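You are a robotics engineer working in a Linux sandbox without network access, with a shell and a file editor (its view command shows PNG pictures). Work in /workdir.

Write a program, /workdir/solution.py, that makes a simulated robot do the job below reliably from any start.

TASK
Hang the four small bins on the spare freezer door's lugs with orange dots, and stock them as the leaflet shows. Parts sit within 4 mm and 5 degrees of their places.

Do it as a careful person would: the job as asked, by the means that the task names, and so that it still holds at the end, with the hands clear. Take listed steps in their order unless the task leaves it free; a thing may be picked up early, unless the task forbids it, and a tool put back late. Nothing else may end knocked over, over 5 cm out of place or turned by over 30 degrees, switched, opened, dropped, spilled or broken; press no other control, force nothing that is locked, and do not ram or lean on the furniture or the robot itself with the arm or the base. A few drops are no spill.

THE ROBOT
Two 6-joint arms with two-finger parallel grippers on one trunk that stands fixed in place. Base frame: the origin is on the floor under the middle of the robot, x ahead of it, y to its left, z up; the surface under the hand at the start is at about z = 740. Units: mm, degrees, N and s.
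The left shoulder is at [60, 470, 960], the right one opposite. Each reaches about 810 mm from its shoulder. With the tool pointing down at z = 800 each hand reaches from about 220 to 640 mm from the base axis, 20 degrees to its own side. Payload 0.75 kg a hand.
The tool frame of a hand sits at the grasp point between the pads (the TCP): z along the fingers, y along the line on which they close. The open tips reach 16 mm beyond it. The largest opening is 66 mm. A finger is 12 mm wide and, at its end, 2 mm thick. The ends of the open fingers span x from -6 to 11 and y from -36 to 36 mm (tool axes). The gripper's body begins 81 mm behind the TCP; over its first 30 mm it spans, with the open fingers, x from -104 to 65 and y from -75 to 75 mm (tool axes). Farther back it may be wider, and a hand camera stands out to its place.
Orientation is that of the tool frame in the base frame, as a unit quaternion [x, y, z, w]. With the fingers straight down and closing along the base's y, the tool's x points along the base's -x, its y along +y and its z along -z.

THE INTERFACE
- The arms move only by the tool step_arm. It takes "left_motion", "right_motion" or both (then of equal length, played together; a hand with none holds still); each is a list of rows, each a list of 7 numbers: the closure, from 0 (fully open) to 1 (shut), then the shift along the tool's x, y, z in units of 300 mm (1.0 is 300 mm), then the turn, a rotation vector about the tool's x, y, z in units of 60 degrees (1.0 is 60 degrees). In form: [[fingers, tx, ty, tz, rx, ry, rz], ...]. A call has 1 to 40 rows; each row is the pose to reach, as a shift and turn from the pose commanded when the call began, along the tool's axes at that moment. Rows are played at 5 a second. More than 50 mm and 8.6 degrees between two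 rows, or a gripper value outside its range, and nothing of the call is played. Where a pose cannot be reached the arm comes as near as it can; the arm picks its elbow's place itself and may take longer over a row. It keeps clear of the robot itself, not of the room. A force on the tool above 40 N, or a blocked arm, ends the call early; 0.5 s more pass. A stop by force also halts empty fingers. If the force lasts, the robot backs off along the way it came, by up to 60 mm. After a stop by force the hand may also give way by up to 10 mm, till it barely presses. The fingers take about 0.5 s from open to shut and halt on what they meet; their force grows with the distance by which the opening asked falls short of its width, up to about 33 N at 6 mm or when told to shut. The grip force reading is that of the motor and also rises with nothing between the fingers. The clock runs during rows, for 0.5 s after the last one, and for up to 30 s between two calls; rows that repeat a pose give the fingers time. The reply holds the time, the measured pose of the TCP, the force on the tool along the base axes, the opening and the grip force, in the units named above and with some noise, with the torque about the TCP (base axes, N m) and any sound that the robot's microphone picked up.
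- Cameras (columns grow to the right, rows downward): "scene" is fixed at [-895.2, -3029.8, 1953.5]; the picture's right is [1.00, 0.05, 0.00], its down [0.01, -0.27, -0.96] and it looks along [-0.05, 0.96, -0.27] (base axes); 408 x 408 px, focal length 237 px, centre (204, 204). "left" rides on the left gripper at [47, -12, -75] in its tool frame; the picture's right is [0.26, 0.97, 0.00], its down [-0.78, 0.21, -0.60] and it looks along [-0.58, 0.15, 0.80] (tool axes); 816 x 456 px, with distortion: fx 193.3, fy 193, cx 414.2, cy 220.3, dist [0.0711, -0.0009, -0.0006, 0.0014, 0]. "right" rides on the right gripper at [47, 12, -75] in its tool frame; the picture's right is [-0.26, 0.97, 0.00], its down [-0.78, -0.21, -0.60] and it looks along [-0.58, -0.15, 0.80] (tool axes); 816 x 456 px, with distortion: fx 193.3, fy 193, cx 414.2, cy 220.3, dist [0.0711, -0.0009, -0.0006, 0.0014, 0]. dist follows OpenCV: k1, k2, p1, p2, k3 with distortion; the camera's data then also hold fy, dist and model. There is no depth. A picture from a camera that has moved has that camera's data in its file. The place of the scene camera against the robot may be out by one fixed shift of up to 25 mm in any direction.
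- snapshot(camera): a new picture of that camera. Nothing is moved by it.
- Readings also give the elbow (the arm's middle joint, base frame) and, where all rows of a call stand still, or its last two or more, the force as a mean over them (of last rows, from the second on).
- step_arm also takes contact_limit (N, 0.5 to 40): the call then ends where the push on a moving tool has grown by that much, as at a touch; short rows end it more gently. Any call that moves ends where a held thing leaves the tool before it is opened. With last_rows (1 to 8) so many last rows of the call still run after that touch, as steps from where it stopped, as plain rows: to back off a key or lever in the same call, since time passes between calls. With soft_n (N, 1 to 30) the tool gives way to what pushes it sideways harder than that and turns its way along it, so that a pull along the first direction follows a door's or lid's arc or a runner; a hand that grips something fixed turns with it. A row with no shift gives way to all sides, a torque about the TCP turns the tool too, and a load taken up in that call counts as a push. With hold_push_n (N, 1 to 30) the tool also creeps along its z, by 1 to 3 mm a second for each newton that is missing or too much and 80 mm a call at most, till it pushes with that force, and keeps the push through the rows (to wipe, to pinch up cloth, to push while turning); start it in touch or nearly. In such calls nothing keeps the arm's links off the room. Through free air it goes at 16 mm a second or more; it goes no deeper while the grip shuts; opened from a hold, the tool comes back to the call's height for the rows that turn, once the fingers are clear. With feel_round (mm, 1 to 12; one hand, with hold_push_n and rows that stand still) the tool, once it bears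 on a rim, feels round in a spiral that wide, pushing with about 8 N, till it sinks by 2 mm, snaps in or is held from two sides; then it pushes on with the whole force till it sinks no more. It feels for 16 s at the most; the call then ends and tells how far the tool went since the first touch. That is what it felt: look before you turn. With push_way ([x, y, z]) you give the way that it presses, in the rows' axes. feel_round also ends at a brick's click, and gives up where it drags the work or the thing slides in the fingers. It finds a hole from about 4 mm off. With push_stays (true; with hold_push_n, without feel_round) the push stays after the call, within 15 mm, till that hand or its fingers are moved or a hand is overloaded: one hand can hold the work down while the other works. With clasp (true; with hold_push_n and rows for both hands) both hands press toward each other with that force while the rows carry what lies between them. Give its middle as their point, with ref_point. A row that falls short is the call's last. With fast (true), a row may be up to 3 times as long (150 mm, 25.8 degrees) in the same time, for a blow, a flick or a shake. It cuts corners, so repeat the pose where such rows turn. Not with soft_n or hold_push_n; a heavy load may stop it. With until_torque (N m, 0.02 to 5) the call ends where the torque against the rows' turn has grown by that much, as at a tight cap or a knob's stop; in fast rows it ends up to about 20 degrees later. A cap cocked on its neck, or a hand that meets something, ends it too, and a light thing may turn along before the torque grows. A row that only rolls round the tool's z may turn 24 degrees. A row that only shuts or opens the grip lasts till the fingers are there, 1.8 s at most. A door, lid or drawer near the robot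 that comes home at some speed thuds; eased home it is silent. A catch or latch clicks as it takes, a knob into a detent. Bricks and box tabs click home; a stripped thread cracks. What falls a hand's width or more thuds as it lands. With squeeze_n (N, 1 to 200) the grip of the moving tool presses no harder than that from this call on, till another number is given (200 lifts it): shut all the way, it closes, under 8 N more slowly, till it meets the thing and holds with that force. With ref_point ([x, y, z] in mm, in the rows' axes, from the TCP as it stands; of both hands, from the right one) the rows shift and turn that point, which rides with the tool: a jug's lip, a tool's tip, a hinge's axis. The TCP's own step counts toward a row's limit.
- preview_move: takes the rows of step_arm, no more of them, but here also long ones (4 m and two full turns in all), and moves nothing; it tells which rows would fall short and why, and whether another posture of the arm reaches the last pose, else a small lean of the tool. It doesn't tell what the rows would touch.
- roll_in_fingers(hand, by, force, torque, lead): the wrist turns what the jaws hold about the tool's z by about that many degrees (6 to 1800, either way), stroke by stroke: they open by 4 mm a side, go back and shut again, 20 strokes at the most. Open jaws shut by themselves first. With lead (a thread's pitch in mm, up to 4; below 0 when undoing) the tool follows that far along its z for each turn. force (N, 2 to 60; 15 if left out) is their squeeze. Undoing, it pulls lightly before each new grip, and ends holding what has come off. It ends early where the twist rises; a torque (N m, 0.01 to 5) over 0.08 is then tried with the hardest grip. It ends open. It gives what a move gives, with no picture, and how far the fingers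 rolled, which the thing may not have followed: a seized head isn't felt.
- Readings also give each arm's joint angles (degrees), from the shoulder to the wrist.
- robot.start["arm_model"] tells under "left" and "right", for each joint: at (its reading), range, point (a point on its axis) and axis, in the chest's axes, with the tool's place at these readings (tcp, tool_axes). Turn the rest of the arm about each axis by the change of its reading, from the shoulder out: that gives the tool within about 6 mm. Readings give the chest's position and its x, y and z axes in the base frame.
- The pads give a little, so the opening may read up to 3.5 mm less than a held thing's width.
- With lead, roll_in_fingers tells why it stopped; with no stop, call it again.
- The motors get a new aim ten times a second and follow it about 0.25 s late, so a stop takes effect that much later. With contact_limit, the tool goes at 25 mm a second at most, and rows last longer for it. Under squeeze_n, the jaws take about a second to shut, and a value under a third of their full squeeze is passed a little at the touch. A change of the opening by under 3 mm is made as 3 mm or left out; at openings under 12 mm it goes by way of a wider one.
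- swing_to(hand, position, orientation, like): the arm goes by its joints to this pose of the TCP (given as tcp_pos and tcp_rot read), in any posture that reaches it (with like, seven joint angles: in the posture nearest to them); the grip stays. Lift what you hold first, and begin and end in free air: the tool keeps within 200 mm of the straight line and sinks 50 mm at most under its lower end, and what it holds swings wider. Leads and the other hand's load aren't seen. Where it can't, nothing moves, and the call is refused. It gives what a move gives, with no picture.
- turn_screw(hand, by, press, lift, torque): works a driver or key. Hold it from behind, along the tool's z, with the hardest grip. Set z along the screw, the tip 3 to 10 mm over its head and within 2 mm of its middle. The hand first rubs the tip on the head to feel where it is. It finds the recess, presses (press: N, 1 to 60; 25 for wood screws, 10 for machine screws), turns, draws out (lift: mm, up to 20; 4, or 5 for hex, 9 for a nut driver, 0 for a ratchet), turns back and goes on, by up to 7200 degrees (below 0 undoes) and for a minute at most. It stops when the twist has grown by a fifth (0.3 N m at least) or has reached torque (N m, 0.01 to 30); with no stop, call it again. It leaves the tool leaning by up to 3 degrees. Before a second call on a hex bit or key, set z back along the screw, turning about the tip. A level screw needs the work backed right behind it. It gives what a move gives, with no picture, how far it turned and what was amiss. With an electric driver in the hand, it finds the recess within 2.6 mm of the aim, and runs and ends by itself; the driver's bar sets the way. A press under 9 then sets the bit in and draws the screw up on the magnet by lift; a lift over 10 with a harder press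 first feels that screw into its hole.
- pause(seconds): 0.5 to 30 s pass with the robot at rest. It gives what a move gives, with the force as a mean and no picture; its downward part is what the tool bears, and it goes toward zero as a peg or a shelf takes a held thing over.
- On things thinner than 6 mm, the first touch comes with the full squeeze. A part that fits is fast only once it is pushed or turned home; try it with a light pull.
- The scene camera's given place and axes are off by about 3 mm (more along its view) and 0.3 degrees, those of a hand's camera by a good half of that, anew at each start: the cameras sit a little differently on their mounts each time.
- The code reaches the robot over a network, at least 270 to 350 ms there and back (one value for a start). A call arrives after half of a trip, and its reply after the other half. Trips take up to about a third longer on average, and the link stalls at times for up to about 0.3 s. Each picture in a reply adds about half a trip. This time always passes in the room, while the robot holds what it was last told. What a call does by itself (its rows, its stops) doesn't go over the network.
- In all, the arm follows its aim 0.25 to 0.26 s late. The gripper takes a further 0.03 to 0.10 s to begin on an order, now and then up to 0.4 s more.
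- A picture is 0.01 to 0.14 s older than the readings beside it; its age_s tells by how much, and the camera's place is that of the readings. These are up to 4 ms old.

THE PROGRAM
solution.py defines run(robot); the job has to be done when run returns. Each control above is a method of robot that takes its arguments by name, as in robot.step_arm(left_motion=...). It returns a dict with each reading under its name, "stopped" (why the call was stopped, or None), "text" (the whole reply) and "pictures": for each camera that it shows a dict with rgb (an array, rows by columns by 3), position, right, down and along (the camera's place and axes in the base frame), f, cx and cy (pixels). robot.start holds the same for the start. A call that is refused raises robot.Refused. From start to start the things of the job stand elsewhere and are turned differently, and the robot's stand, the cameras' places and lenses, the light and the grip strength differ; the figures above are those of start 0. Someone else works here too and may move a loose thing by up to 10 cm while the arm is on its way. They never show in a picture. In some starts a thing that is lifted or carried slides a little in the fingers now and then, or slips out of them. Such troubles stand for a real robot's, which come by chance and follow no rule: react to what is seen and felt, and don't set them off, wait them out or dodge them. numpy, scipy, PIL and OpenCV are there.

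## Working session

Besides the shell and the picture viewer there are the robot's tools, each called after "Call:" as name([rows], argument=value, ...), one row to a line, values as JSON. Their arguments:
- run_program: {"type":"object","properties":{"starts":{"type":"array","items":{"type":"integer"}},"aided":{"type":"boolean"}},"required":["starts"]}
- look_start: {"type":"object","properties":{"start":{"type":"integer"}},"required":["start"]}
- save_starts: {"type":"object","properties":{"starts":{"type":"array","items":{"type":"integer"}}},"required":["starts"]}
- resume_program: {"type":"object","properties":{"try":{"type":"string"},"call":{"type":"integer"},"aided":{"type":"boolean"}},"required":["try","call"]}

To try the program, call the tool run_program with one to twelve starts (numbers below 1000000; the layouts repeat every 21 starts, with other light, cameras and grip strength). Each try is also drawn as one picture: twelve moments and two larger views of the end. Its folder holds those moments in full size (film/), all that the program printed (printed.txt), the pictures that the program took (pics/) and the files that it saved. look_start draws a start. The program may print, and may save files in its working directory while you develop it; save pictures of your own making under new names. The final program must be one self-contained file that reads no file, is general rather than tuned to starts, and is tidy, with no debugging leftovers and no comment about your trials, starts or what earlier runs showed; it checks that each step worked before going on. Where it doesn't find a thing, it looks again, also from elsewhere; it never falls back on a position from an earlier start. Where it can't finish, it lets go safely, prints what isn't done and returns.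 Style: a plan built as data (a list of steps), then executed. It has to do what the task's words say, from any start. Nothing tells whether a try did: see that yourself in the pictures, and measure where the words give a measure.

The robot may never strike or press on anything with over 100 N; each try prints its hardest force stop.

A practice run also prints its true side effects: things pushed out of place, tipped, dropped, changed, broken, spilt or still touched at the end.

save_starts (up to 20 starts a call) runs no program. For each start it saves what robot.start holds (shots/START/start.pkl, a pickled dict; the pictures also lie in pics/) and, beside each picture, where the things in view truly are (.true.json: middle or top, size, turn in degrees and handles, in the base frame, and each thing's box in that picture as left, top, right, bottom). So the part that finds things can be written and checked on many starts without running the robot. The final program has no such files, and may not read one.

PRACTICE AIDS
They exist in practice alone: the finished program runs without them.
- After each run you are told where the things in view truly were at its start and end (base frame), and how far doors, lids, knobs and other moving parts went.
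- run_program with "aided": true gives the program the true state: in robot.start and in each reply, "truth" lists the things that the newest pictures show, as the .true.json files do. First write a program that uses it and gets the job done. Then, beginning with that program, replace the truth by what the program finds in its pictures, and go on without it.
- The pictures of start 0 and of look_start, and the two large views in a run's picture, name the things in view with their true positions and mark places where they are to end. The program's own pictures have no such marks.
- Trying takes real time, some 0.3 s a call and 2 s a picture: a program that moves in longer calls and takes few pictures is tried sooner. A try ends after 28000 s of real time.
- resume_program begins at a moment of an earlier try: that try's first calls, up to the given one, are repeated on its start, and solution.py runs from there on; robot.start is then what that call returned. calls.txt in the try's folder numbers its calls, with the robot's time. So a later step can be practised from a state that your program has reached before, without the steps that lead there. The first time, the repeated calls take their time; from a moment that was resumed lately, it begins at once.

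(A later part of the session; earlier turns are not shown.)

```bash
cd /workdir; cat src/f_fit.py; cat dev/mv.py; cat dev/mk.sh
```

```text
from e_cal import *

# ---------------------------------------------------------------- finding

GRAZING = 0.25    # a face seen more obliquely than this cosine mirrors the room


def edges_near(shape, pose, pivot, view, solids, spread):
    """Compare a shape's outline with a picture.

    For each mark in view: how its pixel moves across the edge with the pose, how sure its place is,
    the offsets of the picture's edges near it, how likely each is the mark's, and the mark's weight.
    """
    marks = shape.marks
    sight = unit(apply(inv(pose), view.pose[:3, 3]) - marks[:, :3])
    first, second = (sight * marks[:, 6:9]).sum(axis=1), (sight * marks[:, 9:12]).sum(axis=1)
    printed = ~marks[:, 9:12].any(axis=1)
    sharp = (marks[:, 6:9] * marks[:, 9:12]).sum(axis=1) < 0.5
    first, second = first > GRAZING * sharp, second > GRAZING * sharp
    crease = sharp & first & second
    shown = np.where(printed, first, crease | (first != second))
    shown[shown] = view.shows(apply(pose, marks[shown, :3]), solids)
    marks, crease = marks[shown], crease[shown]

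    points = apply(pose, marks[:, :3])
    pixels, ahead, outside = view.project(np.array(
        [points] + [apply(pose, marks[:, :3] + 0.5 * marks[:, way]) for way in (np.s_[3:6], np.s_[12:15])]))
    normals = unit(ahead - pixels) @ [[0, 1], [-1, 0]]
    normals *= np.sign((normals * (outside - pixels)).sum(axis=1, keepdims=True))
    nudges = np.array([pivot @ twist(0.1 * step) @ inv(pivot) for step in np.eye(6)])
    rates = 10 * ((view.project(apply(nudges, points)) - pixels) * normals).sum(axis=2).T
    blur = np.hypot(norm(rates * spread, axis=1), 0.6).clip(max=16)

    reach = int(2.5 * blur.max(initial=0)) + 4
    steps = np.arange(-reach, reach + 1.0)
    line = pixels[:, None] + steps[:, None] * normals[:, None]
    colours, tint = view.colours(line), view.tint(marks[:, 15], line)
    change = norm(colours[:, 2:] - colours[:, :-2], axis=2)
    before, peak, after = change[:, :-2], change[:, 1:-1], change[:, 2:]
    offsets = steps[2:-2] + 0.5 * (after - before) / np.maximum(2 * peak - before - after, 1e-6)
    inner, outer = np.maximum(tint[:, :-4], tint[:, 1:-3]), tint[:, 4:]
    clear = sample(view.clear, line) > 0.7
    likely = (ramp(peak / (colours[:, 2:-2].max(axis=2) + 0.1), 0.025, 0.2) * np.sqrt(inner)
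              * np.where(crease[:, None], outer, 1 - np.where(marks[:, 15:] == GREY, 0, 0.75) * outer)
              * (peak > before) * (peak >= after) * clear[:, :-4] * clear[:, 4:])
    weights = (4 * norm(ahead - pixels, axis=1)).clip(max=1) * np.where(crease, 0.5, 1)
    return rates, blur, offsets.clip(-reach, reach), likely, weights


class Fit:
    """The pose at which a shape lies best on the edges in some pictures.

    The spread tells how far the first guess may be off, as shifts and turns in the pivot's frame.
    """

    def __init__(self, shape, guess, views, spread, solids=(), pivot=None):
        start = guess @ shape.middle if pivot is None else pivot
        spread, state, local = np.array(spread, float), np.zeros(6), inv(start) @ guess
        for scale in 1, 0.8, 0.6, 0.4, 0.25, 0.15, 0.08, 0.04, 0, 0:
            pivot = start @ twist(state)
            firmness, pull = np.diag(spread ** -2), -state / spread ** 2
            agreed = self.seen = 0.0
            for view in views:
                rates, blur, offsets, likely, weights = edges_near(
                    shape, pivot @ local, pivot, view, solids, scale * spread)
                shares = likely * np.exp(-0.5 * (offsets / blur[:, None]) ** 2)
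                total = shares.sum(axis=1)
                trust = 0.3 * weights / (total + 0.15) / blur ** 2
                firmness = firmness + rates.T @ (rates * (trust * total)[:, None])
                pull = pull + rates.T @ (trust * (shares * offsets).sum(axis=1))
                agreed += weights @ (likely * (abs(offsets) < 1.2)).sum(axis=1).clip(max=0.3) / 0.3
                self.seen += weights.sum()
            state = state + np.linalg.solve(firmness, pull)
        self.pose = start @ twist(state) @ local
        self.doubt = np.sqrt(np.diag(inv(firmness)))
        self.edges = agreed / (self.seen + 3)
        self.colour = support(shape, self.pose[None], views, solids)[0]


def support(shape, poses, views, solids=()):
    """For each pose, how well the pictures show the shape's colours there, up to 1."""
    coat = shape.coat
    points = apply(poses, coat[:, :3]).swapaxes(0, 1)
    normals = (coat[:, 3:6] @ poses[:, :3, :3].swapaxes(1, 2)).swapaxes(0, 1)
    sums, counts = np.zeros((2,) + points.shape[:2])
    for view in views:
        facing = (normals * unit(view.pose[:3, 3] - points)).sum(axis=2)
        shown = view.shows(points, solids) * np.where(normals.any(axis=2), ramp(facing, 0.1, 0.5), 1)
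        sums += shown * view.tint(coat[:, 6], view.project(points))
        counts += shown
    has, lacks = coat[:, 7] > 0, coat[:, 7] < 0
    return (sums[has].sum(axis=0) / (counts[has].sum(axis=0) + 2)
            - sums[lacks].sum(axis=0) / (counts[lacks].sum(axis=0) + 2))


def best_views(views, points, solids, count=7):
    """The views that show most of the points, and from nearest."""
    worth = [np.sum(view.shows(points, solids) / norm(points - view.pose[:3, 3], axis=1)) for view in views]
    return [views[k] for k in np.argsort(worth)[-count:]]


def guesses(shape, views, solids, count):
    """Poses at which the shape, standing on the table among the solids, may be."""
    hearts = np.array(list(itertools.product(range(320, 720, 4), range(-420, 660, 4), [TABLE + 3 + shape.heart[2]])))
    shown = np.array([view.shows(hearts, solids) for view in views])
    tinted = np.array([sample(view.tints[shape.tint], view.project(hearts)) for view in views])
    votes = (tinted * shown).sum(axis=0) / (shown.sum(axis=0) + 0.5)
    turns = turn("z", np.arange(0, shape.symmetry or 1, 6 if shape is BIN else 15)) @ shift(-np.array(shape.heart))
    hearts = hearts[np.argsort(-votes)[:min(40000 // len(turns), (votes > 0.15).sum())]]
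    if not len(hearts):
        return []
    poses = (np.array([shift(heart) for heart in hearts])[:, None] @ turns).reshape(-1, 4, 4)
    values, cells = np.zeros(len(poses)), (poses[:, :2, 3] // 120) @ [1, 100]
    for cell in np.unique(cells):
        part = poses[cells == cell]
        values[cells == cell] = support(shape, part, best_views(views, part[::20, :3, 3] + [0, 0, 50], solids))
    found = []
    while len(found) < count and values.max() > 0.2:
        found.append(poses[values.argmax()])
        values[norm(poses[:, :3, 3] - found[-1][:3, 3], axis=1) < 25] = 0
    return found
from t10 import *
from rv import grid
from i_job import *
import glob
View.rgb=property(lambda s:s.image)
SH={s.name:s for s in (BIN,CAN,CARTON,BOX)}
def mload(run):
    M=pickle.load(open(glob.glob(f'../runs/{run}/meas.pkl')[0],'rb'))
    for m in M:
        if isinstance(m['cal'],dict): c=object.__new__(Calibration); c.__dict__.update(m['cal']); c.adopt(c.values)
        else: c=CAL9[int(run.split('start')[1]),m['hand']]
        m['view']=View(dict(m['pic'],rgb=cv2.imdecode(m['pic']['rgb'],1)),c,m['opening']); m['sh']=SH[m['shape']]
        mid=apply(m['pose'],m['sh'].middle[:3,3]); ts=[t for t in true_things(m['truth']) if t.shape is m['sh']]
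        m['true']=min(ts,key=lambda t:norm(t.raw['centre']-mid)) if ts else None
        m['screens']=[s.moved(m['door']) for s in DOOR[:6]]+[s.moved(p) for n,p in m['others'] if n!='bin' for s in SH[n].solids]
    return M
def show(m,k=1.5):
    im=draw(m['view'],m['sh'],m['guess'],k=k,col=(0,0,255)); im=draw(m['view'],m['sh'],m['pose'],im,k=k)
    cv2.putText(im,f"{m['n']} {m['tag']}",(10,im.shape[0]-10),0,1,(255,255,255),2); return im
if __name__=='__main__':
    M=mload(sys.argv[1]); ns=list(map(int,sys.argv[2:])); M=[m for m in M if not ns or m['n'] in ns]
    grid([show(m,1.5 if len(M)<3 else 1) for m in M],1 if len(M)<3 else 2)
#!/bin/bash
cd /workdir/src; python3 ../dev/build.py $(ls [a-y]_*.py) $(for f in "$@"; do echo ../dev/$f; done); python3 -c "import ast;ast.parse(open('/workdir/solution.py').read())"
```

```bash
cd /workdir; sed -n 268,305p src/i_job.py; cat src/h_grasp.py; cat src/c_shape.py
```

```text
        if self.measure(arm, thing, ON_DOOR if thing.step else ON_TABLE) > 8:
            raise Trouble(f"the {thing.shape.name} has moved")
        arm.settle(thing.pose @ grasp.pose @ BACK_OFF, tolerance=2)
        arm.glide(thing.pose @ grasp.pose)
        if thing.shape is not BIN:
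            self.glance(arm, thing, AT_FINGERS)
        arm.settle(thing.pose @ grasp.pose, heights=0.7)
        arm.grip(0, thing.shape.squeeze, rows=7)
        if not arm.grips(thing.shape):
            raise Trouble(f"the fingers missed the {thing.shape.name}")
        if thing.shape is BIN:
            self.measure(arm, thing, AT_FINGERS)
        arm.held, arm.hold = thing, inv(arm.tool) @ thing.pose @ grasp.pose @ inv(grasp.lifted)
        if not thing.step:
            thing.home = thing.pose
        arm.load = -thing.shape.weight * UP
        arm.withdraw(shift(0, 0, lift) @ arm.tool, 6)
        self.measure(arm, thing, IN_HAND[thing.shape])

    def way_for(self, arm, ways):
        """The best of the ways for the thing as it now sits in the hand."""
        _, way = self.best_way(arm, self.obstacles(arm), arm.hold, arm.grasp.going, ways)
        if not way:
            raise Trouble(f"the {arm.held.shape.name} sits badly in the fingers")
        return way

    def carry(self, arm, ways):
        """Bring the held thing to the start of a way, and return that way."""
        arm.rise(self.obstacles(arm))
        for _ in range(3):
            way = self.way_for(arm, ways)
            arm.travel(way.poses[0] @ inv(arm.hold), self.obstacles(arm))
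            if self.measure(arm, arm.held, IN_HAND[arm.held.shape]) < 3:
                return way
        raise Trouble(f"the {arm.held.shape.name} keeps sliding in the fingers")

    def steer(self, arm, pose, tolerance=1.0, speed=8):
        """Bring the held thing to a pose."""
from g_arm import *

# ------------------------------------------------------------------ grasps

# The tool's pose on a thing as it is taken and once it is lifted, the openings to come and to go with,
# and how much room (mm) another grasp may have more before it is preferred.
Grasp = collections.namedtuple("Grasp", "pose lifted coming going cost")
# The poses through which a thing goes, where it comes to rest when let go, and the cost of that way.
Way = collections.namedtuple("Way", "poses rest cost")

BACK_OFF = shift(0, 0, -50)
LEAVING = np.array([shift(0, 0, -12), shift(0, 0, -25), BACK_OFF])
FINGERTIPS = np.vstack([apply(pose, spaced(a, b, 0.5, ends=True))
                        for pose in finger_poses(0) for a, b, _, _ in FINGER[0].edges()])
BIN_DEPTH = 1.5       # of a hung bin's origin in the door
HOOK_HEIGHT = 44.0    # of the lugs' middle over a hung bin's underside
FLOOR = 5.0           # of the goods over that underside
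RAISED = 21.5         # from where it hangs, a bin's hooks pass between the lugs
DROOP = 1.0           # degrees by which a bin hangs from its one wall
MOST_COCK = 15        # degrees between a pack and the fingers that a shallow grip keeps
RIM = (-35.9, 53.5)   # the inner side and the top of the front rim, from the middle of a bin's floor
LEAN = 2.0            # mm by which a can's middle comes forward on a bin's sloping floor
SKID = 0.7            # mm that a pack skids inward as it stands up, for each degree of tilt beyond 13
HOVER = 8.0           # mm over the floor at which fine aim is taken


def bin_grasps():
    """By a side wall, between the hook and the front rim. The flatter the hand, the less deep its bite."""
    for side, pitch, roll in itertools.product((1, -1), (35, 40, 45, 50, 52.5, 55, 57.5, 60, 65), (0, 180)):
        back, front = np.interp(pitch, (40, 55), (-0.5, 4)), np.interp(pitch, (40, 55), (-30, -30 if roll else -33))
        tool = aim((0, side * 86.8, 80), 0, pitch, roll)
        tool = shift(back - apply(tool, FINGER[0].corners)[:, 0].max(), 0, 0) @ tool
        while FINGER[0].gap(apply(inv(tool), (front, 0, 60)) * [1, 0, 1] + [0, 6, 0]) > 1:
            tool = shift(0, 0, -0.25) @ tool
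        drooped = shift(tool[:3, 3]) @ turn("x", -DROOP * side) @ shift(-tool[:3, 3]) @ tool
        bite = BIN.size[2] - apply(tool, FINGERTIPS)[:, 2].min()
        yield Grasp(tool, drooped, 24, 12.5, 0.15 * (pitch - 35) + 0.3 * max(13 - bite, 0) ** 2 + 1.5 * (roll == 0))


def can_grasps():
    """Near the top: only the thin ends of the fingers fit between the cans in a bin."""
    for height, pitch, roll in itertools.product((76, 85, 93), range(0, 75, 5), (0, 180)):
        tool = aim((0, 0, height), 0, pitch, roll) @ shift(-3.5, 0, -9)
        yield Grasp(tool, tool, FULL_OPENING, 56, 0.02 * pitch + 1.5 * (roll > 0) + 0.012 * (height - 76) ** 2)


def pack_grip(shape, cock, bite, lean, offset, roll):
    """Tool pose and width across a pack's thin side, cocked by so many degrees, the far pad biting so deep.

    A cocked hand leans back from the pack, which the arms need to reach the door. The shallower
    the bite, the more of that lean the grip keeps.
    """
    depth, _, height = shape.size
    turned = turn("y", 180 - cock) @ turn("x", lean) @ turn("z", roll)
    lowest = min(apply(turned, [(-2, 0, 16), (9, 0, 16)]), key=lambda corner: corner[2])
    below = depth * np.tan(np.radians(cock)) + bite
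    across = turn("y", -cock)[:3, 0]
    width = across @ [depth, 0, below]
    return shift([-depth / 2, offset, height - below] + across * width / 2 - lowest) @ turned, width


def pack_grasps(shape, bites, offsets=(0,), step=5):
    leans = np.arange(-60, 61, step)
    for (cock, bite), lean, offset, roll in itertools.product(bites, leans, offsets, (90, -90)):
        tool, width = pack_grip(shape, cock, bite, lean, offset, roll)
        lifted, _ = pack_grip(shape, min(cock, MOST_COCK), bite, lean, offset, roll)
        yield Grasp(tool, lifted, min(width + 20, FULL_OPENING), shape.size[0] + 16,
                    0.02 * abs(lean) + 0.12 * abs(offset) + 30 / bite - 1)


CARRYING = {BIN: list(bin_grasps()), CAN: list(can_grasps()),
            CARTON: list(pack_grasps(CARTON, [(15, 8)], (-10, -5, 0, 5, 10), 2.5)),
            BOX: list(pack_grasps(BOX, [(12, 10)], step=2.5))}
PASSING = {**CARRYING, **{shape: list(pack_grasps(shape, [(0, 28), (0, 15)], step=10)) for shape in (CARTON, BOX)}}
UNHOOKING = {BIN: [grasp._replace(coming=grasp.going) for grasp in CARRYING[BIN]]}


def twins(shape, pose):
    """The poses at which a shape looks as it does at this one."""
    return pose @ turn("z", np.arange(0, 360, shape.symmetry or 5))


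def ways_in(shape, place):
    """Ways into a place on the door. A pack goes in tilted and stands up when it is let go."""
    if shape is BIN:
        stations = ((-50, RAISED), (-24, RAISED), (0, RAISED), (0, 0))
        return [Way([place @ shift(x, 0, z) for x, z in stations], place, 0)]
    if shape is CAN:
        stations = ((-60, 104), (0, 104), (0, 62), (0, HOVER), (0, 0))
        return [Way([place @ shift(x + LEAN, 0, z) @ twin for x, z in stations], place, 0)
                for twin in twins(CAN, np.eye(4))]
    ways, half = [], shape.size[0] / 2
    for tilt in range(11, 22):
        best = -half - SKID * (tilt - 13)
        edge = max(best, RIM[0] + 0.7 + RIM[1] * np.tan(np.radians(tilt)))
        excess = edge - best
        stations = ((RIM[0] - 33, RIM[1] + 18, tilt + 8), (RIM[0] + 11, RIM[1] + 11, tilt + 8),
                    (RIM[0] + 4 + (RIM[1] - 24) * np.tan(np.radians(tilt + 6)), 24, tilt + 6),
                    (edge + 1, HOVER, tilt + 1.5), (edge, 0, tilt))
        ways.append(Way([place @ shift(x, 0, z) @ turn("y", -angle) @ shift(half, 0, 0) for x, z, angle in stations],
                        place @ shift(excess, 0, 0),
                        0.15 * tilt + 0.5 * max(tilt - 13, 0) + excess * min(excess, 3)))
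    return ways


def ways_down(shape, pose):
    return [Way([twin @ shift(0, 0, z) for z in (30, HOVER, 0)], twin, 0) for twin in twins(shape, pose)]


def shoves(toward, depth):
    """Tool poses, with costs, at which shut fingertips that reach so deep under the origin bear on it from one side."""
    for heading, pitch, roll in itertools.product(range(-50, 51, 10), range(25, 75, 5), (0, 90, 180, -90)):
        tool = aim((0, 0, 0), heading, pitch, roll)
        points = apply(tool, FINGERTIPS)
        lowest = points[points[:, 2].argmin()]
        below = points[points[:, 2] < lowest[2] + depth]
        touch = below[(below @ toward).argmax()]
        lead = (touch - lowest) @ toward
        if lead < 2.9 * depth and lowest @ tool[:3, 2] > 15:
            touch = np.r_[touch[:2], lowest[2] + depth] + max(4.5 - lead, 0) * toward
            yield shift(-touch) @ tool, 0.05 * pitch + 0.03 * abs(heading) + 1.5 * (lead / depth) ** 2 + (roll != 180)


def presses():
    """Tool poses, with costs, at which the pads' ends bear on the origin from above. A flatter finger would slip."""
    for heading, pitch in itertools.product(range(-50, 51, 10), (25, 30, 35, 40)):
        yield aim((0, 0, 0), heading, pitch, 180) @ shift(2, 0, -16), 0.2 * max(pitch - 30, 0)
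from b_solid import *

# ------------------------------------------------------------------ things

BLUE, ORANGE, YELLOW, GREEN, PURPLE, GREY = range(6)


def edge_marks(solid, tint, along=None):
    """Marks on a solid's edges: point, direction, two face normals, outward way and tint."""
    return [np.r_[point, unit(b - a), first, second, first + second, tint]
            for a, b, first, second in solid.edges()
            if along is None or abs(unit(b - a) @ unit(along)) > 0.99
            for point in spaced(a, b, 4)]


def print_marks(a, b, normal, outward, tint):
    """Marks on the border of a colour printed on a face."""
    return [np.r_[point, unit(np.subtract(b, a)), normal, 0, 0, 0, outward, tint]
            for point in spaced(a, b, 4)]


def patches(xs, ys, zs, normal, tint, sign=1):
    """Spots of known colour: point, normal, tint, and whether they have it (1) or lack it (-1)."""
    return [np.r_[point, normal, tint, sign] for point in itertools.product(xs, ys, zs)]


class Shape:
    """A kind of thing. Its origin is under its middle; x points into the door when in place."""

    def __init__(self, name, size, weight, tint, heart, symmetry, solids, marks, coat, width, squeeze, give=0.0):
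        self.name, self.size, self.tint, self.symmetry = name, np.array(size, float), tint, symmetry
        self.solids, self.marks, self.coat = solids, np.array(marks), np.array(coat)
        self.weight = weight    # N
        self.heart = heart    # a point that shows the tint from most sides
        self.skin = np.vstack([solid.skin(14) for solid in solids])
        self.middle = shift(0, 0, size[2] / 2)
        self.width = width    # the least and the greatest opening of fingers that hold it
        self.squeeze = squeeze    # the grip (N) that it bears, which makes it thinner by give (mm)
        self.gripped = copy.copy(self)
        self.gripped.marks = self.marks * np.r_[1 - give / size[0], np.ones(15)]

    def apart(self, a, b):
        """How far two poses of this shape differ: the larger of mm between the middles, and degrees."""
        move = inv(a @ self.middle) @ b @ self.middle
        period = self.symmetry or 1e-3
        return max(norm(move[:3, 3]), tilt_of(move), abs((heading_of(move) + period / 2) % period - period / 2))


def bin_shape():
    corner = [(-30.5 - 8.3 * np.sin(a), 79 + 8.3 * np.cos(a), 56.7) for a in np.linspace(0, np.pi / 2, 4)]
    half = np.array([(-11, 87.3, 56.7)] + corner)
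    rim = np.vstack([half, half[::-1] * [1, -1, 1]])
    marks, coat = [], []
    for a, b in zip(rim, rim[1:]):
        marks += edge_marks(rod(a, b, 3), BLUE, along=b - a)
        coat += [np.r_[point, 0, 0, 0, BLUE, 1] for point in spaced(a, b, 12) if norm(b - a) > 8]
    walls = [block((-40, 42), (-88, 88), (0, 3)), block((-42, -36), (-90, 90), (0, 60)),
             block((39, 42), (-88, 88), (0, 60))]
    for side in (1, -1):
        ys = (side * 88, side * 96.5)
        marks += edge_marks(block((5, 30), ys, (49, 54)), BLUE)
        marks += edge_marks(block((23, 30), ys, (37, 49)), BLUE, along=np.array([0, 0, 1]))
        coat += patches((9, 17, 26), [side * 92], [52], (0, 0, 0), BLUE)
        coat += patches((-3, 37), [side * 87], [56.7], (0, 0, 0), BLUE, -1)
        walls += [block((-40, 42), (side * 85, side * 88), (0, 60)), block((5, 30), ys, (49, 54))]
    coat += patches((-52, -25), (-60, -20, 20, 60), [56.7], (0, 0, 0), BLUE, -1)
    return Shape("bin", (84, 193, 60), 1.0, BLUE, (-38.8, 0, 56.7), 360, walls, marks, coat, (1.2, 8), 200)


def can_shape():
    label = rod((0, 0, 37), (0, 0, 87.3), 26, 40)
    marks, coat = edge_marks(label, ORANGE, along=np.array([0, 0, 1])), []
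    for a, b, first, second in label.edges():
        if abs(a[2] - b[2]) < 1:
            side, cap = sorted((first, second), key=lambda normal: abs(normal[2]))
            marks += print_marks(a, b, side, cap, ORANGE)
            if cap[2] > 0:
                marks += print_marks(*(np.array([a, b]) * [0.965, 0.965, 0] + [0, 0, 97.8]), cap, side, GREY)
    for angle in np.radians(np.arange(0, 360, 30)):
        x, y = np.cos(angle), np.sin(angle)
        coat += patches([26 * x], [26 * y], (46, 74, 82), (x, y, 0), ORANGE)
        coat += patches([18 * x], [18 * y], [98], (0, 0, 1), ORANGE, -1)
    body = rod((0, 0, 0), (0, 0, 98), 26.3, 16)
    return Shape("can", (52, 52, 98), 2.0, ORANGE, (0, 0, 62), 0, [body], marks, coat, (42, 55), 24)


def pack_shape(name, size, weight, tint, band=None):
    x, y, z = size[0] / 2, size[1] / 2, size[2]
    body = block((-x, x), (-y, y), (0, z))
    xs, ys = np.linspace(4 - x, x - 4, 3), np.linspace(4 - y, y - 4, 6)
    marks = edge_marks(block((0.35 - x, x - 0.35), (0.35 - y, y - 0.35), (1, z - 0.8)), tint)
    coat = patches(xs, ys, [z], (0, 0, 1), tint)
    for side in (1, -1):
        coat += patches(xs, [side * y], (25, z - 35, z - 8), (0, side, 0), tint)
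        if band:
            coat += patches([side * x], ys, (20, band - 8), (side, 0, 0), tint)
            coat += patches([side * x], ys[[0, -1]], (band + 4, z - 4), (side, 0, 0), GREEN)
            for height, way in ((band, -1), (z - 0.9, 1)):
                marks += print_marks((side * x, -y, height), (side * x, y, height), (side, 0, 0),
                                     (-0.01 * side, 0, way), GREEN)
        else:
            coat += patches([side * x], ys, [z - 5], (side, 0, 0), tint)
    return Shape(name, size, weight, tint, (0, 0, 50), 180, [body], marks, coat, (2 * x - 8, 2 * x + 14), 15, 2.0)


BIN, CAN = bin_shape(), can_shape()
CARTON = pack_shape("carton", (42, 76, 92), 2.0, YELLOW, band=64.3)
BOX = pack_shape("box", (46, 158, 98), 5.0, PURPLE)

# The door, in its own frame (see DOT_SITES).
LUG_HEIGHTS = 95.0 + 45.0 * np.arange(8)
DOOR_BODY = ([block((44, 90), (-240, 240), (0, 482))]
             + [block((0, 44), ys, (0, 482)) for ys in ((-224, -206), (-9, 9), (206, 224))])
DOOR_PARTS = ([block((14, 44), (-224, 224), (458, 482)), block((30, 44), (-224, 224), (0, 50))]
              + [block((-56, 174), ys, (0, 24)) for ys in ((-216, -170), (170, 216))]
              + [block((10, 23), ys, (z - 5, z + 5)) for z in LUG_HEIGHTS
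                 for ys in ((-206, -197.5), (-17.5, 17.5), (197.5, 206))])


class Thing:
    """One bin, can, carton or box, and where it was last seen."""

    def __init__(self, shape, pose):
        self.shape, self.pose = shape, pose
        self.home = pose    # where it last stood on the table
        self.step = None    # the step that has put it on the door
        self.seen = True    # whether it has been seen since a hand last moved it
        self.nudges, self.slack = 0, 1.0    # how often it was nudged, and how far (mm) it trails a fingertip

    @property
    def solids(self):
        return [solid.moved(self.pose) for solid in self.shape.solids]
```

```bash
cd /workdir; cat src/g_arm.py; cat dev/spy.py dev/ex18.py dev/base.py dev/full.py
```

```text
from f_fit import *

# ------------------------------------------------------------------ motion

LINK_MASSES = np.array([0.8, 0.8, 0.32, 0.41, 0.12, 0.6])    # kg
LINK_MIDDLES = [(0, 0, 0), (20, 0, 220), (0, 0, 105), (0, 0, 50), (0, 0, 40), (0, 0, 85), (0, 0, 0)]
SAG = np.array([0.17, 0.17, 0.19, 0.9, 0.5, 0])              # degrees for each N m
FRICTION = np.array([0.25, 0, 0.4, 0.2, 0.13, 0.25])         # degrees
LOAD_FRICTION = np.array([0, 0.09, 0, 0, 0, 0])              # degrees for each N m
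LEAST_BEND = 28.0                                            # degrees of the elbow that leave reach to spare
AMPLE = 12.0                                                 # mm of room beyond which more is no better
JUMP = np.array([0.2, 0.2, 0.25, 0.4, 0.4, 0.4])             # degrees, the least that a joint moves


def joint_torques(hand, joints, load):
    """The torques (N m) of the arm's weight and of a force on the tool."""
    frames, forces = chain(hand, joints), np.vstack([np.outer(LINK_MASSES, -9.81 * UP), load])
    middles = np.array([apply(frame, middle) for frame, middle in zip(frames, LINK_MIDDLES)])
    torques = []
    for k, (frame, axis) in enumerate(zip(frames, JOINT_AXES)):
        moment = np.cross(middles[k:] - frame[:3, 3], forces[k:]).sum(axis=0) / 1000
        torques.append(moment @ (frame[:3, 2] * MIRROR[hand] if axis == "z" else frame[:3, 1]))
    return np.array(torques)


def roomy(hand, joints):
    """Whether a posture is far from the joints' limits and has the wrist well before the shoulder."""
    frames = chain(hand, joints)
    ahead = (frames[4][:3, 3] - SHOULDER[hand]) @ frames[0][:3, 0]
    return joint_room(joints) > 3 and joints[2] > 35 and ahead > 110


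def joint_line(a, b, step):
    count = max(1, int(np.ceil(np.abs(b - a).max() / step)))
    return a + np.linspace(0, 1, count + 1)[1:, None] * (b - a)


class Arm:
    """One arm, driven so that its true tool, not its command, gets where it is sent."""

    def __init__(self, robot, hand):
        self.robot, self.hand = robot, hand
        self.note(robot.start)
        self.calibration = Calibration(hand, self.read_tool, robot.start["pictures"][hand])
        self.closure, self.command = 0.0, None
        self.bias, self.drag = np.zeros(6), np.zeros(6)    # learnt changes to sag and friction
        self.held, self.hold = None, None    # the thing in the hand, and its pose in the tool's frame
        self.load = np.zeros(3)    # the force (N) on the hand
        self.grasp, self.trail = None, []    # the last grasp, and the postures since it was in free air

    def note(self, reply):
        self.read_tool = shift(reply[f"{self.hand}_tcp_pos"])
        self.read_tool[:3, :3] = Rotation.from_quat(reply[f"{self.hand}_tcp_rot"]).as_matrix()
        self.joints = inverse(self.hand, self.read_tool)
        if np.isnan(self.joints).any():
            self.joints = np.delete(reply[f"{self.hand}_joint angles"], 2)
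        self.opening = reply[f"{self.hand}_grip_width"]

    @property
    def tool(self):
        return self.calibration.tool(self.joints)

    def look(self):
        picture = self.robot.snapshot(camera=self.hand)["pictures"][self.hand]
        view = View(picture, self.calibration, self.opening)
        self.joints = view.joints
        return view

    def lead(self, joints, way):
        """The command that brings the joints here against sag and friction, moving the given way."""
        torques = joint_torques(self.hand, joints, self.load)
        friction = FRICTION + LOAD_FRICTION * abs(torques) + self.drag
        return joints + way * friction - SAG * torques + self.bias

    def take_over(self):
        """Make the commanded pose a known one."""
        command = self.lead(self.joints, 0)
        pose = forward(self.hand, command)
        self.note(self.robot.swing_to(
            hand=self.hand, position=pose[:3, 3].tolist(), like=np.insert(command, 2, 0).tolist(),
            orientation=Rotation.from_matrix(pose[:3, :3]).as_quat().tolist()))
        self.command = command

    def send(self, commands, **options):
        """Play commanded joint angles, one set to a row."""
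        for first in range(0, len(commands), 40):
            part = commands[first:first + 40]
            steps = inv(forward(self.hand, self.command)) @ forward(self.hand, np.array(part))
            rows = [[self.closure] + (untwist(step) / np.repeat([300, 60], 3)).tolist() for step in steps]
            reply = self.robot.step_arm(**{f"{self.hand}_motion": rows}, **options)
            self.note(reply)
            self.command = part[-1]
            astray = abs(np.delete(reply[f"{self.hand}_joint angles"], 2) - self.command).max() > 12
            if reply["stopped"] or astray:
                self.command = None
                raise Trouble(f"the {self.hand} arm was stopped: {reply['stopped'] or 'it left its path'}")

    def follow(self, path, speed, free=True):
        """Follow a path of joint angles at so many mm a row; in free air, learn what it fell short."""
        if self.command is None:
            self.take_over()
        last, way, commands = self.joints, np.zeros(6), [self.command]
        for joints in path:
            way = np.clip(way + (joints - last) / 0.1, -1, 1)
            commands += list(joint_line(commands[-1], self.lead(joints, way), 0.5))
            last = joints
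        tools = forward(self.hand, np.array(commands))
        steps = np.array([untwist(step) for step in inv(tools[:-1]) @ tools[1:]])
        lengths = np.max([norm(steps[:, :3], axis=1), 5.5 * norm(steps[:, 3:], axis=1),
                          5 * abs(np.diff(commands, axis=0)).max(axis=1)], axis=0)
        reached = np.r_[0, np.cumsum(lengths + 1e-6)]
        count = int(reached[-1] / speed) + (4 if reached[-1] > 3 * speed else 2)
        rates = np.minimum(np.minimum(np.arange(count), np.arange(count)[::-1]) + 1, 3)
        marks = np.cumsum(rates) / rates.sum() * reached[-1]
        rows = np.transpose([np.interp(marks, reached, angles) for angles in np.transpose(commands)])
        self.send(list(rows) + [rows[-1]] * 2 + [self.lead(last, 0)])
        if free:
            short = np.clip(last - self.joints, -0.6, 0.6)
            self.bias = np.clip(self.bias + 0.5 * short * abs(way), -0.9, 0.9)
            self.drag = np.clip(self.drag + 0.15 * short * way, -0.5 * FRICTION - 0.1, 0.5)

    def bear(self, load):
        """Stay in place against a force."""
        self.load = load
        self.follow([self.joints], 4, free=False)

    def draw(self, move, press, pull):
        """Press the fingertips down, and draw them along against a pull until they have made the move."""
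        aimed = shift(move) @ self.tool
        goal = apply(aimed, TIPS)
        self.bear(press * UP)
        for count in range(9):
            left = (goal - apply(self.tool, TIPS)) * [1, 1, 0]
            if left @ unit(move) < 0.6:
                break
            aimed = shift(bool(count) * left) @ aimed
            self.load = press * UP - pull * unit(left)
            self.glide(aimed, speed=2, free=False)
        self.bear(0 * UP)

    def line(self, start, goal, step=8.0):
        """Joint angles along a straight way of the tool; None if it leaves the arm's range."""
        move = untwist(inv(start) @ goal)
        count = int(max(norm(move[:3]), 4 * norm(move[3:])) / step) + 1
        path = self.calibration.joints(start @ np.array([twist(move * k / count) for k in range(count + 1)]))
        reached = joint_room(path) > -5
        if reached[-1] and abs(np.diff(path[reached], axis=0)).max(initial=0) < 3 * step:
            return path[1:][reached[1:]]
        return None

    def glide(self, *goals, speed=10.0, free=True):
        """Go straight from goal to goal."""
        lines = [self.line(start, goal) for start, goal in zip((self.tool,) + goals, goals)]
        if any(line is None for line in lines):
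            raise Trouble(f"the {self.hand} arm cannot go straight to its goal")
        self.trail += [self.joints] + list(np.vstack(lines))[:-1]
        self.follow(np.vstack(lines), speed, free)

    def withdraw(self, goal, speed):
        """Go to a goal from which there is no need to back out. Beyond halfway, stay within reach."""
        half = self.tool @ twist(untwist(inv(self.tool) @ goal) / 2)
        for nearer in 0, 15, 30:
            lines = self.line(self.tool, half), self.line(half, shift(-nearer, 0, 0) @ goal)
            if all(line is not None for line in lines):
                self.trail = []
                return self.follow(np.vstack(lines), speed)
        raise Trouble(f"the {self.hand} arm cannot draw back")

    def retrace(self):
        """Back out along the way by which the hand has glided in."""
        trail, self.trail = self.trail, []
        if trail:
            self.follow(trail[::-1], 8, free=False)

    def settle(self, goal, point=(0, 0, 0), tolerance=1.0, heights=0.3, tries=6):
        """Bring a point of the tool to its goal. Joints move in jumps, so as few as can be are moved."""
        weights = np.array([1, 1, heights, 0.5, 0.5, 0.5])    # for each mm along x, y, z and each degree

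        def miss(joints):
            tool = self.calibration.tool(joints)
            return weights * np.r_[apply(tool, point) - apply(goal, point), untwist(inv(goal) @ tool)[3:]]

        def correction(chosen):
            step = np.zeros(6)
            step[list(chosen)] = np.linalg.lstsq(rates[:, chosen], -now, rcond=0.01)[0]
            too_fine = np.maximum(JUMP - abs(step), 0)[list(chosen)] * norm(rates[:, chosen], axis=0)
            return np.sum((now + rates @ step) ** 2) + np.sum(0.2 + too_fine ** 2), list(step)

        for _ in range(tries):
            now = miss(self.joints)
            if norm(now) < tolerance:
                break
            if norm(now) > 25:
                raise Trouble(f"the {self.hand} arm is far from its goal")
            rates = np.transpose([miss(self.joints + step) - now for step in np.eye(6)])
            _, step = min(correction(chosen) for count in range(1, 7)
                          for chosen in itertools.combinations(range(6), count))
            self.follow([self.joints + step], 10)
        return norm(miss(self.joints))

    def grip(self, opening, squeeze=200, rows=3):
        """Set the fingers to an opening, or shut them on a thing."""
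        if self.command is None:
            self.take_over()
        self.closure = 1 - opening / FULL_OPENING
        self.send([self.command] * rows, squeeze_n=squeeze)

    def grips(self, shape):
        """Whether the shut fingers stand as far apart as the shape holds them."""
        return shape.width[0] < self.opening < shape.width[1]

    def clearance(self, path, solids, skin, far=60.0):
        """Least distance of the forearm, and of points that ride with the tool, from the solids."""
        frames = self.calibration.frames(np.atleast_2d(path))
        far = least_gap(apply(frames[3], FOREARM_SKIN), solids, far)
        return least_gap(apply(frames[6], skin), solids, far)

    def easiest(self, runs, costs, solids, opening, least):
        """Value and index of the best of several runs of tool poses, each with its tightest first.

        The value is the room (mm) that the hand has, less the cost and less for joints near their limits.
        """
        paths = self.calibration.joints(runs)
        limits = np.fmin(joint_room(paths), paths[..., 2] - LEAST_BEND).min(axis=1)
        costs = costs + 0.04 * np.maximum(14 - limits, 0) ** 2
        best, skin = (-np.inf, None), hand_skin(opening)
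        for k in np.argsort(costs):
            needed = max(least, best[0] + costs[k])
            if (limits[k] >= 0 and needed < AMPLE
                    and least_gap(apply(runs[k, 0], skin), solids, needed + 0.1) > needed):
                room = self.clearance(paths[k], solids, skin, AMPLE)
                if room > least:
                    best = max(best, (room - 1.5 * max(4 - room, 0) - costs[k], k), key=lambda pair: pair[0])
        return best

    def skin(self):
        """Points on the hand and on what it holds, in the tool's frame."""
        load = [apply(self.hold, self.held.shape.skin)] if self.held else []
        return np.vstack([hand_skin(self.opening)] + load)

    def rise(self, solids, heights=range(0, 121, 15)):
        """Go straight up until the hand, with what it holds, is well clear of the solids."""
        best, tool, skin = (-np.inf, None), self.tool, self.skin()
        for height in heights:
            path = self.line(tool, shift(0, 0, height) @ tool)
            room = -np.inf if path is None else self.clearance(path[-1], solids, skin, 24)
            if room < best[0] - 3:
                break
            if room > best[0] + 2:
                best = (room, path if height else None)
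        if best[1] is not None:
            self.follow(best[1], 12)

    def vias(self, start, goal):
        """Postures above, behind and beside the direct way between two postures."""
        for share, back, aside, up in itertools.product(
                (0, 0.33, 0.67, 1), (0, 45, 100, 170), (0, -80, 80), (0, 50, 110, 180)):
            direct = start + share * (goal - start)
            joints = self.calibration.joints(shift(-back, aside, up) @ self.calibration.tool(direct))
            if joint_room(joints) > -99 and (back or up):
                yield np.r_[joints[:3], direct[3:]]
                if not aside and abs(joints - direct).max() < 50:
                    yield joints

    def route(self, goal, solids, margin):
        """The shortest path of joint angles to the goal that keeps off the solids, or None."""
        start, skin = self.joints, self.skin()
        ends = [self.clearance(joints, solids, skin) - 2 for joints in (start, goal)]

        def is_open(a, b):
            path = joint_line(a, b, 1.5)
            needed = np.min([np.full(len(path), margin)] + [
                gap + margin / 45 * abs(path - end).max(axis=1) for gap, end in zip(ends, (start, goal))], axis=0)
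            needed = 2 * (needed // 2)
            return all(self.clearance(path[needed == gap], solids, skin, gap + 1) > gap for gap in np.unique(needed))

        if is_open(start, goal):
            return joint_line(start, goal, 4)
        nodes = np.array([start, goal] + [via for via in self.vias(start, goal) if roomy(self.hand, via)
                                          and self.clearance(via, solids, skin, margin + 6) > margin + 5])
        lengths = norm((nodes[:, None] - nodes) * [1, 1, 1, 0.5, 0.5, 0.3], axis=2) + 3
        lengths[0, 1], checked = np.inf, set()
        for _ in range(150):
            _, before = dijkstra(lengths, indices=0, return_predecessors=True)
            stops = [1]
            while stops[0] > 0:
                stops.insert(0, before[stops[0]])
            if stops[0] < 0:
                return None
            for a, b in zip(stops, stops[1:]):
                if (a, b) not in checked and not is_open(nodes[a], nodes[b]):
                    near = [norm(nodes - nodes[end], axis=1) < (12 if end > 1 else 1) for end in (a, b)]
                    lengths[np.ix_(*near)] += 25
                    lengths[a, b] = np.inf
                    break
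                checked.add((a, b))
            else:
                return np.vstack([joint_line(nodes[a], nodes[b], 4) for a, b in zip(stops, stops[1:])])

    def travel(self, goal, solids):
        """Go to a pose round the solids; the tighter the way, the slower."""
        joints = self.calibration.joints(goal)
        if joint_room(joints) < -5:
            raise Trouble(f"the {self.hand} arm cannot reach its goal")
        self.trail = []
        for margin in 24, 14, 8:
            path = self.route(joints, solids, margin)
            if path is not None:
                return self.follow(path, margin if self.held else 1.3 * margin)
        raise Trouble(f"the {self.hand} arm finds no free way")
import traceback,builtins
LOGF=open('log.txt','w')
def print(*a): builtins.print(*a,file=LOGF,flush=True)
LIMIT=3000; PEEK=True; MEAS=[]; SNAPS=[]
class Spy:
    def __init__(s,r): s.r=r; s.start=r.start; s.Refused=r.Refused; s.truth=r.start.get('truth'); s.t=0; s.n=0; s.pic=None; s.prev=None
    job=None; told=set()
    def watch(s,truth):
        if not s.job or not truth or not s.job.things: return
        held=[a.held for a in s.job.arms if a.held]
        for t in true_things(truth):
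            c=np.array(t.raw['centre'])+GAUGE; ds=[norm(apply(u.pose,u.shape.middle[:3,3])-c) for u in s.job.things if u.shape is t.shape]+[norm(apply(a.tool@a.hold,a.held.shape.middle[:3,3])-c) for a in s.job.arms if a.held]
            if ds and min(ds)>9 and s.job.door is not None and (key:=tuple(c//3)) not in s.told and not s.told.add(key): print('   WATCH',s.n,t.shape.name,c-GAUGE,t.raw['yaw'],t.raw['tilt'],f'{min(ds):.0f}')
    def __getattr__(s,k):
        f=getattr(s.r,k)
        def call(**kw):
            if s.t>LIMIT: raise TimeoutError
            x=f(**kw); s.t=x.get('t',s.t); s.n+=1
            if k=='snapshot': s.truth=x.get('truth'); s.pic=x['pictures'][kw['camera']]; SNAPS.append(dict(n=s.n,hand=kw['camera'],pic=packpic(s.pic),truth=s.truth,reply={a:b for a,b in x.items() if a not in('pictures','truth')},prev=s.prev))
            else: s.prev={a:b for a,b in x.items() if a not in('pictures','truth')}
            if k=='snapshot': s.watch(x.get('truth'))
            if x.get('stopped'): print('   STOP',k,x['stopped'])
            snd=[l for l in x.get('text','').split('\n') if not l.startswith(('t:','left_','right_','chest','taken','left joints allow','right joints allow'))]
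            if snd: print('   TEXT',s.n,snd)
            return x
        return call
GAUGE=np.zeros(3)
def terr(truth,thing):
    ts=[t for t in true_things(truth) if t.shape is thing.shape]
    if not ts: return None,'unseen'
    m=apply(thing.pose,thing.shape.middle[:3,3])-GAUGE; t=min(ts,key=lambda t:norm(np.array(t.raw['centre'])-m)); r=t.raw
    sym=thing.shape.symmetry; dy=((heading_of(thing.pose)-r['yaw']-90+sym/2)%sym-sym/2) if sym else 0
    return t,f"true{np.array(r['centre'],float)} yaw{(r['yaw']+180)%180-90:.0f} tilt{r['tilt']}/{r['foot_top_z'][1]-r['foot_top_z'][0]-thing.shape.size[2]:.0f} err{m-r['centre']} dyaw{dy:.1f} tilt{tilt_of(thing.pose):.1f}"
def caldict(a): return {k:v for k,v in a.calibration.__dict__.items() if k!='placed'}
def packpic(p): return dict(p,rgb=cv2.imencode('.png',p['rgb'])[1])
def instrument(spy):
    f0=Fit.__init__; FITS=[]
    def finit(self,*a,**k): f0(self,*a,**k); FITS[:]=FITS[-1:]+[self]
    Fit.__init__=finit
    m0=Job.measure
    def measure(self,arm,thing,spread,*a,**k):
        import sys
        tag=sys._getframe(1+(sys._getframe(1).f_code.co_name=='glance')).f_code.co_name+('-nb' if 'least' in k else ''); guess=arm.tool@arm.hold if thing is arm.held else thing.pose; fit=None
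        try:
            r=m0(self,arm,thing,spread,*a,**k); fit=[f for f in FITS if f.pose is thing.pose][0]; return r
        finally:
            print(f' {spy.n} {tag}',terr(spy.truth,thing)[1],f'e{fit.edges:.2f} c{fit.colour:.2f} n{fit.seen:.0f}' if fit else 'FAILED',f'op{arm.opening}',f'd{r:.1f}' if fit else '')
            MEAS.append(dict(n=spy.n,tag=tag,hand=arm.hand,opening=arm.opening,pic=SNAPS[-1]['pic'],truth=spy.truth,shape=thing.shape.name,guess=guess,pose=thing.pose,held=thing is arm.held,spread=spread,cal=caldict(arm),door=self.door,others=[(t.shape.name,t.pose) for t in self.things if t is not thing]))
    Job.measure=measure
    s0=Arm.settle
    def settle(self,goal,*a,**k):
        n=spy.n; r=s0(self,goal,*a,**k)
        if spy.n-n>2 or r>1.5: print(f'   settle {spy.n-n} tries miss {r:.1f}',self.tool[:3,3]-goal[:3,3],'bias',self.bias)
        return r
    Arm.settle=settle
    t0=Arm.route
    def route(self,goal,solids,margin):
        t=time.time(); p=t0(self,goal,solids,margin)
        if p is None or margin<24 or time.time()-t>2: print(f'   route m{margin}',None if p is None else len(p),f'{time.time()-t:.1f}s')
        return p
    Arm.route=route
    p0=Job.pick
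    def pick(self,m,*a,**k):
        g=m.grasp.pose; print(f'  move {m.arm.hand} v{m.value:.1f} from{(m.pose[:3,3]-GAUGE)[:2].round()} hd{heading_of(m.pose):.0f} tcp{g[:3,3].round()} z{g[:3,2].round(2)} x{g[:3,0].round(1)}'); return p0(self,m,*a,**k)
    Job.pick=pick
    n0=Job.find
    def find(self,views):
        dd=[x['centre'] for s in SNAPS for x in s['truth'] or [] if x['name']=='spare freezer door']
        if dd and not GAUGE.any(): GAUGE[:]=self.door[:3,3]-[dd[0][0]-59,dd[0][1],740]; print('gauge',GAUGE,'door',dd[0],'levels',self.levels.tolist())
        t=time.time(); n0(self,views); print(' find',len(views),'views',len(self.things),f'things {time.time()-t:.0f}s')
        seen={tuple(x['centre']):x for s in SNAPS[-len(views):] for x in s['truth'] or [] if x['name'] in NAMES}
        for th in self.things:
            if not th.step:
                u,txt=terr(list(seen.values()),th)
                if u is None or th.shape.apart(th.pose,shift(GAUGE)@u.pose)>2: print('   ',th.shape.name,txt)
    Job.find=find
    g0=Arm.grip
    def grip(self,opening,*a,**k):
        import sys
        th=self.held; pk=PEEK and th and th.step and th.shape is not BIN and sys._getframe(1).f_code.co_name=='let_go'
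        def show(tag): sn=spy.snapshot(camera=self.hand); u=Thing(th.shape,self.tool@self.hold); print('   ',tag,terr(sn['truth'],u)[1],f'j3 {self.joints[2]:.0f}')
        if pk: show('down')
        g0(self,opening,*a,**k)
        if pk: show('open')
    Arm.grip=grip
    q0=Job.perform
    def perform(self,step):
        n=spy.n
        if self.error(step)[0]>=9: print('#',step.words,f't{spy.t:.0f} call{spy.n}')
        q0(self,step)
        if spy.n>n: STATES[spy.n]=freeze(self)
    Job.perform=perform
    j0=Job.__init__
    def init(self,*a): j0(self,*a); spy.job=self
    Job.__init__=init
STATES={}
def freeze(job):
    return pickle.dumps(dict(gauge=GAUGE,door=job.door,levels=job.levels,span=job.span,grounds=[(g.corners,h) for g,h in job.grounds],things=[(t.shape.name,t.pose,t.home,PLAN.index(t.step) if t.step else None) for t in job.things],
      arms=[({k:v for k,v in a.__dict__.items() if k in('joints','opening','closure','command','bias','drag','read_tool')},caldict(a)) for a in job.arms]))
def thaw(spy,run,call):
    d=pickle.loads(pickle.load(open(f'/workdir/runs/{run}/states.pkl','rb'))[call]); SH={s.name:s for s in (BIN,CAN,CARTON,BOX)}
    spy.start=dict(pickle.load(open('/workdir/shots/0/start.pkl','rb'))); job=Job(spy,PLAN); spy.n=call; GAUGE[:]=d['gauge']
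    job.grounds=[(Solid(c),h) for c,h in d.get('grounds',[])]
    for k in 'door','levels','span': setattr(job,k,d[k])
    for n,p,h,s in d['things']: t=Thing(SH[n],p); t.home=h; t.step=None if s is None else PLAN[s]; job.things.append(t)
    for a,(x,c) in zip(job.arms,d['arms']): a.__dict__.update(x); a.calibration.__dict__.update(c); a.calibration.adopt(a.calibration.values)
    if not job.grounds:
        th=job.things; job.things=[Thing(t.shape,t.home) for t in th]
        st=pickle.load(open(f'/workdir/runs/{run}/snaps.pkl','rb'))[0]; job.things=true_things(st['truth'])
        for t in job.things: t.pose=shift(GAUGE)@t.pose
        job.note_grounds(); job.things=th
    job.sure=True; return job
def dump(spy):
    pickle.dump(MEAS,open('meas.pkl','wb')); pickle.dump(STATES,open('states.pkl','wb'))
    pickle.dump((dict(spy.r.start,pictures={h:packpic(p) for h,p in spy.r.start['pictures'].items()}),SNAPS),open('snaps.pkl','wb'))
def known_job(robot):
    spy=Spy(robot); instrument(spy); job=Job(spy,PLAN); arms,job.door,s=known(spy); job.arms=list(arms.values()); spy.job=job; job.levels=np.array([[0,4],[1,5]])
    job.things=true_things(robot.start['truth']); ys=np.concatenate([apply(t.pose,t.shape.skin)[:,1] for t in job.things]); job.span=ys.min(),ys.max(); job.sure=True; job.note_grounds()
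    return spy,job
_e0=Arm.easiest
_d0=Arm.draw
def _draw(self,move,press,pull):
    a=apply(self.tool,TIPS); n=self.robot.n; _d0(self,move,press,pull); print('   draw',move,f'press{press:.0f} calls{self.robot.n-n} made',apply(self.tool,TIPS)-a)
Arm.draw=_draw
def _easy(self,runs,costs,solids,opening,least):
    import sys
    r=_e0(self,runs,costs,solids,opening,least)
    if opening==0 and r[1] is not None: print('  shove',self.hand,f'v{r[0]:.1f} cost{costs[r[1]]:.1f} z',runs[r[1],0,:3,2].round(2),'x',runs[r[1],0,:3,0].round(1),'stroke',runs[r[1],1,:3,3]-runs[r[1],0,:3,3])
    return r
Arm.easiest=_easy
def run(robot):
    spy,job=known_job(robot)
    job.things=[t for t in job.things]
    try:
        for k in (0,1,7,8): job.perform(PLAN[k])
    except Exception: print(traceback.format_exc())
    job.finish(); print('end t',spy.t); dump(spy)
import pickle,time
np.set_printoptions(suppress=True,precision=1,linewidth=170)
def known(robot):
    arms={h:Arm(robot,h) for h in ('left','right')}
    for s in (0,2,3,6,10,12,15,19):
        st,cv=pickle.load(open('/workdir/dev/calv.pkl','rb'))[s]
        if np.allclose(st,robot.start['left_tcp_pos'],atol=1.0):
            for h,a in arms.items(): a.calibration.adopt(cv[h][0]); a.calibration.white=cv[h][1]
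            return arms,shift(626,166 if s==10 else 116,740),s
    raise SystemExit('unknown start')
NAMES={'small door bin':BIN,'peach nectar can':CAN,'lemon ice carton':CARTON,'freeze pop box':BOX}
def true_things(truth):
    out=[]
    for t in truth or []:
        if t['name'] in NAMES:
            sh=NAMES[t['name']]; th=Thing(sh,shift(t['centre'])@turn('z',t['yaw']+90)@shift(0,0,-sh.size[2]/2)); th.raw=t; out.append(th)
    return out
def peek(robot,a,shape,near,tag=''):
    sn=robot.snapshot(camera=a.hand); LOG.append((tag,a.hand,a.opening,sn['pictures'][a.hand],sn['truth']))
    ts=[t for t in true_things(sn['truth']) if t.shape is shape]
    if not ts: print(tag,'unseen'); return None
    t=min(ts,key=lambda t:norm(t.pose[:3,3]-near[:3,3])); r=t.raw
    print(tag,r['centre'],r['yaw'],r['tilt'],{k:v for k,v in r.items() if k not in('name','centre','yaw','tilt','size','foot_top_z')},'want',apply(near,shape.middle[:3,3]),'open',a.opening); return t
LOG=[]
def cocked(shape,al,be,off,flip,extra=8):
    d,w,H=shape.size; h=d*np.tan(np.radians(al))+extra; op=d*np.cos(np.radians(al))+h*np.sin(np.radians(al))
    R=turn('y',180-al)@turn('x',be)@turn('z',flip); c=turn('y',-al)[:3,0]
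    return shift(np.array([-d/2,off,H-h])+c*op/2-16*R[:3,2])@R,op
DOOR=DOOR_BODY+DOOR_PARTS
real_run=run
def run(robot):
    spy=Spy(robot); instrument(spy)
    try: real_run(spy)
    except Exception: builtins.print(traceback.format_exc()[-300:]); print(traceback.format_exc())
    print('end t',spy.t,'door',None if spy.job.door is None else spy.job.door[:3,3],spy.job.levels.tolist(),[round(spy.job.error(s)[0],1) for s in PLAN]); dump(spy)
```

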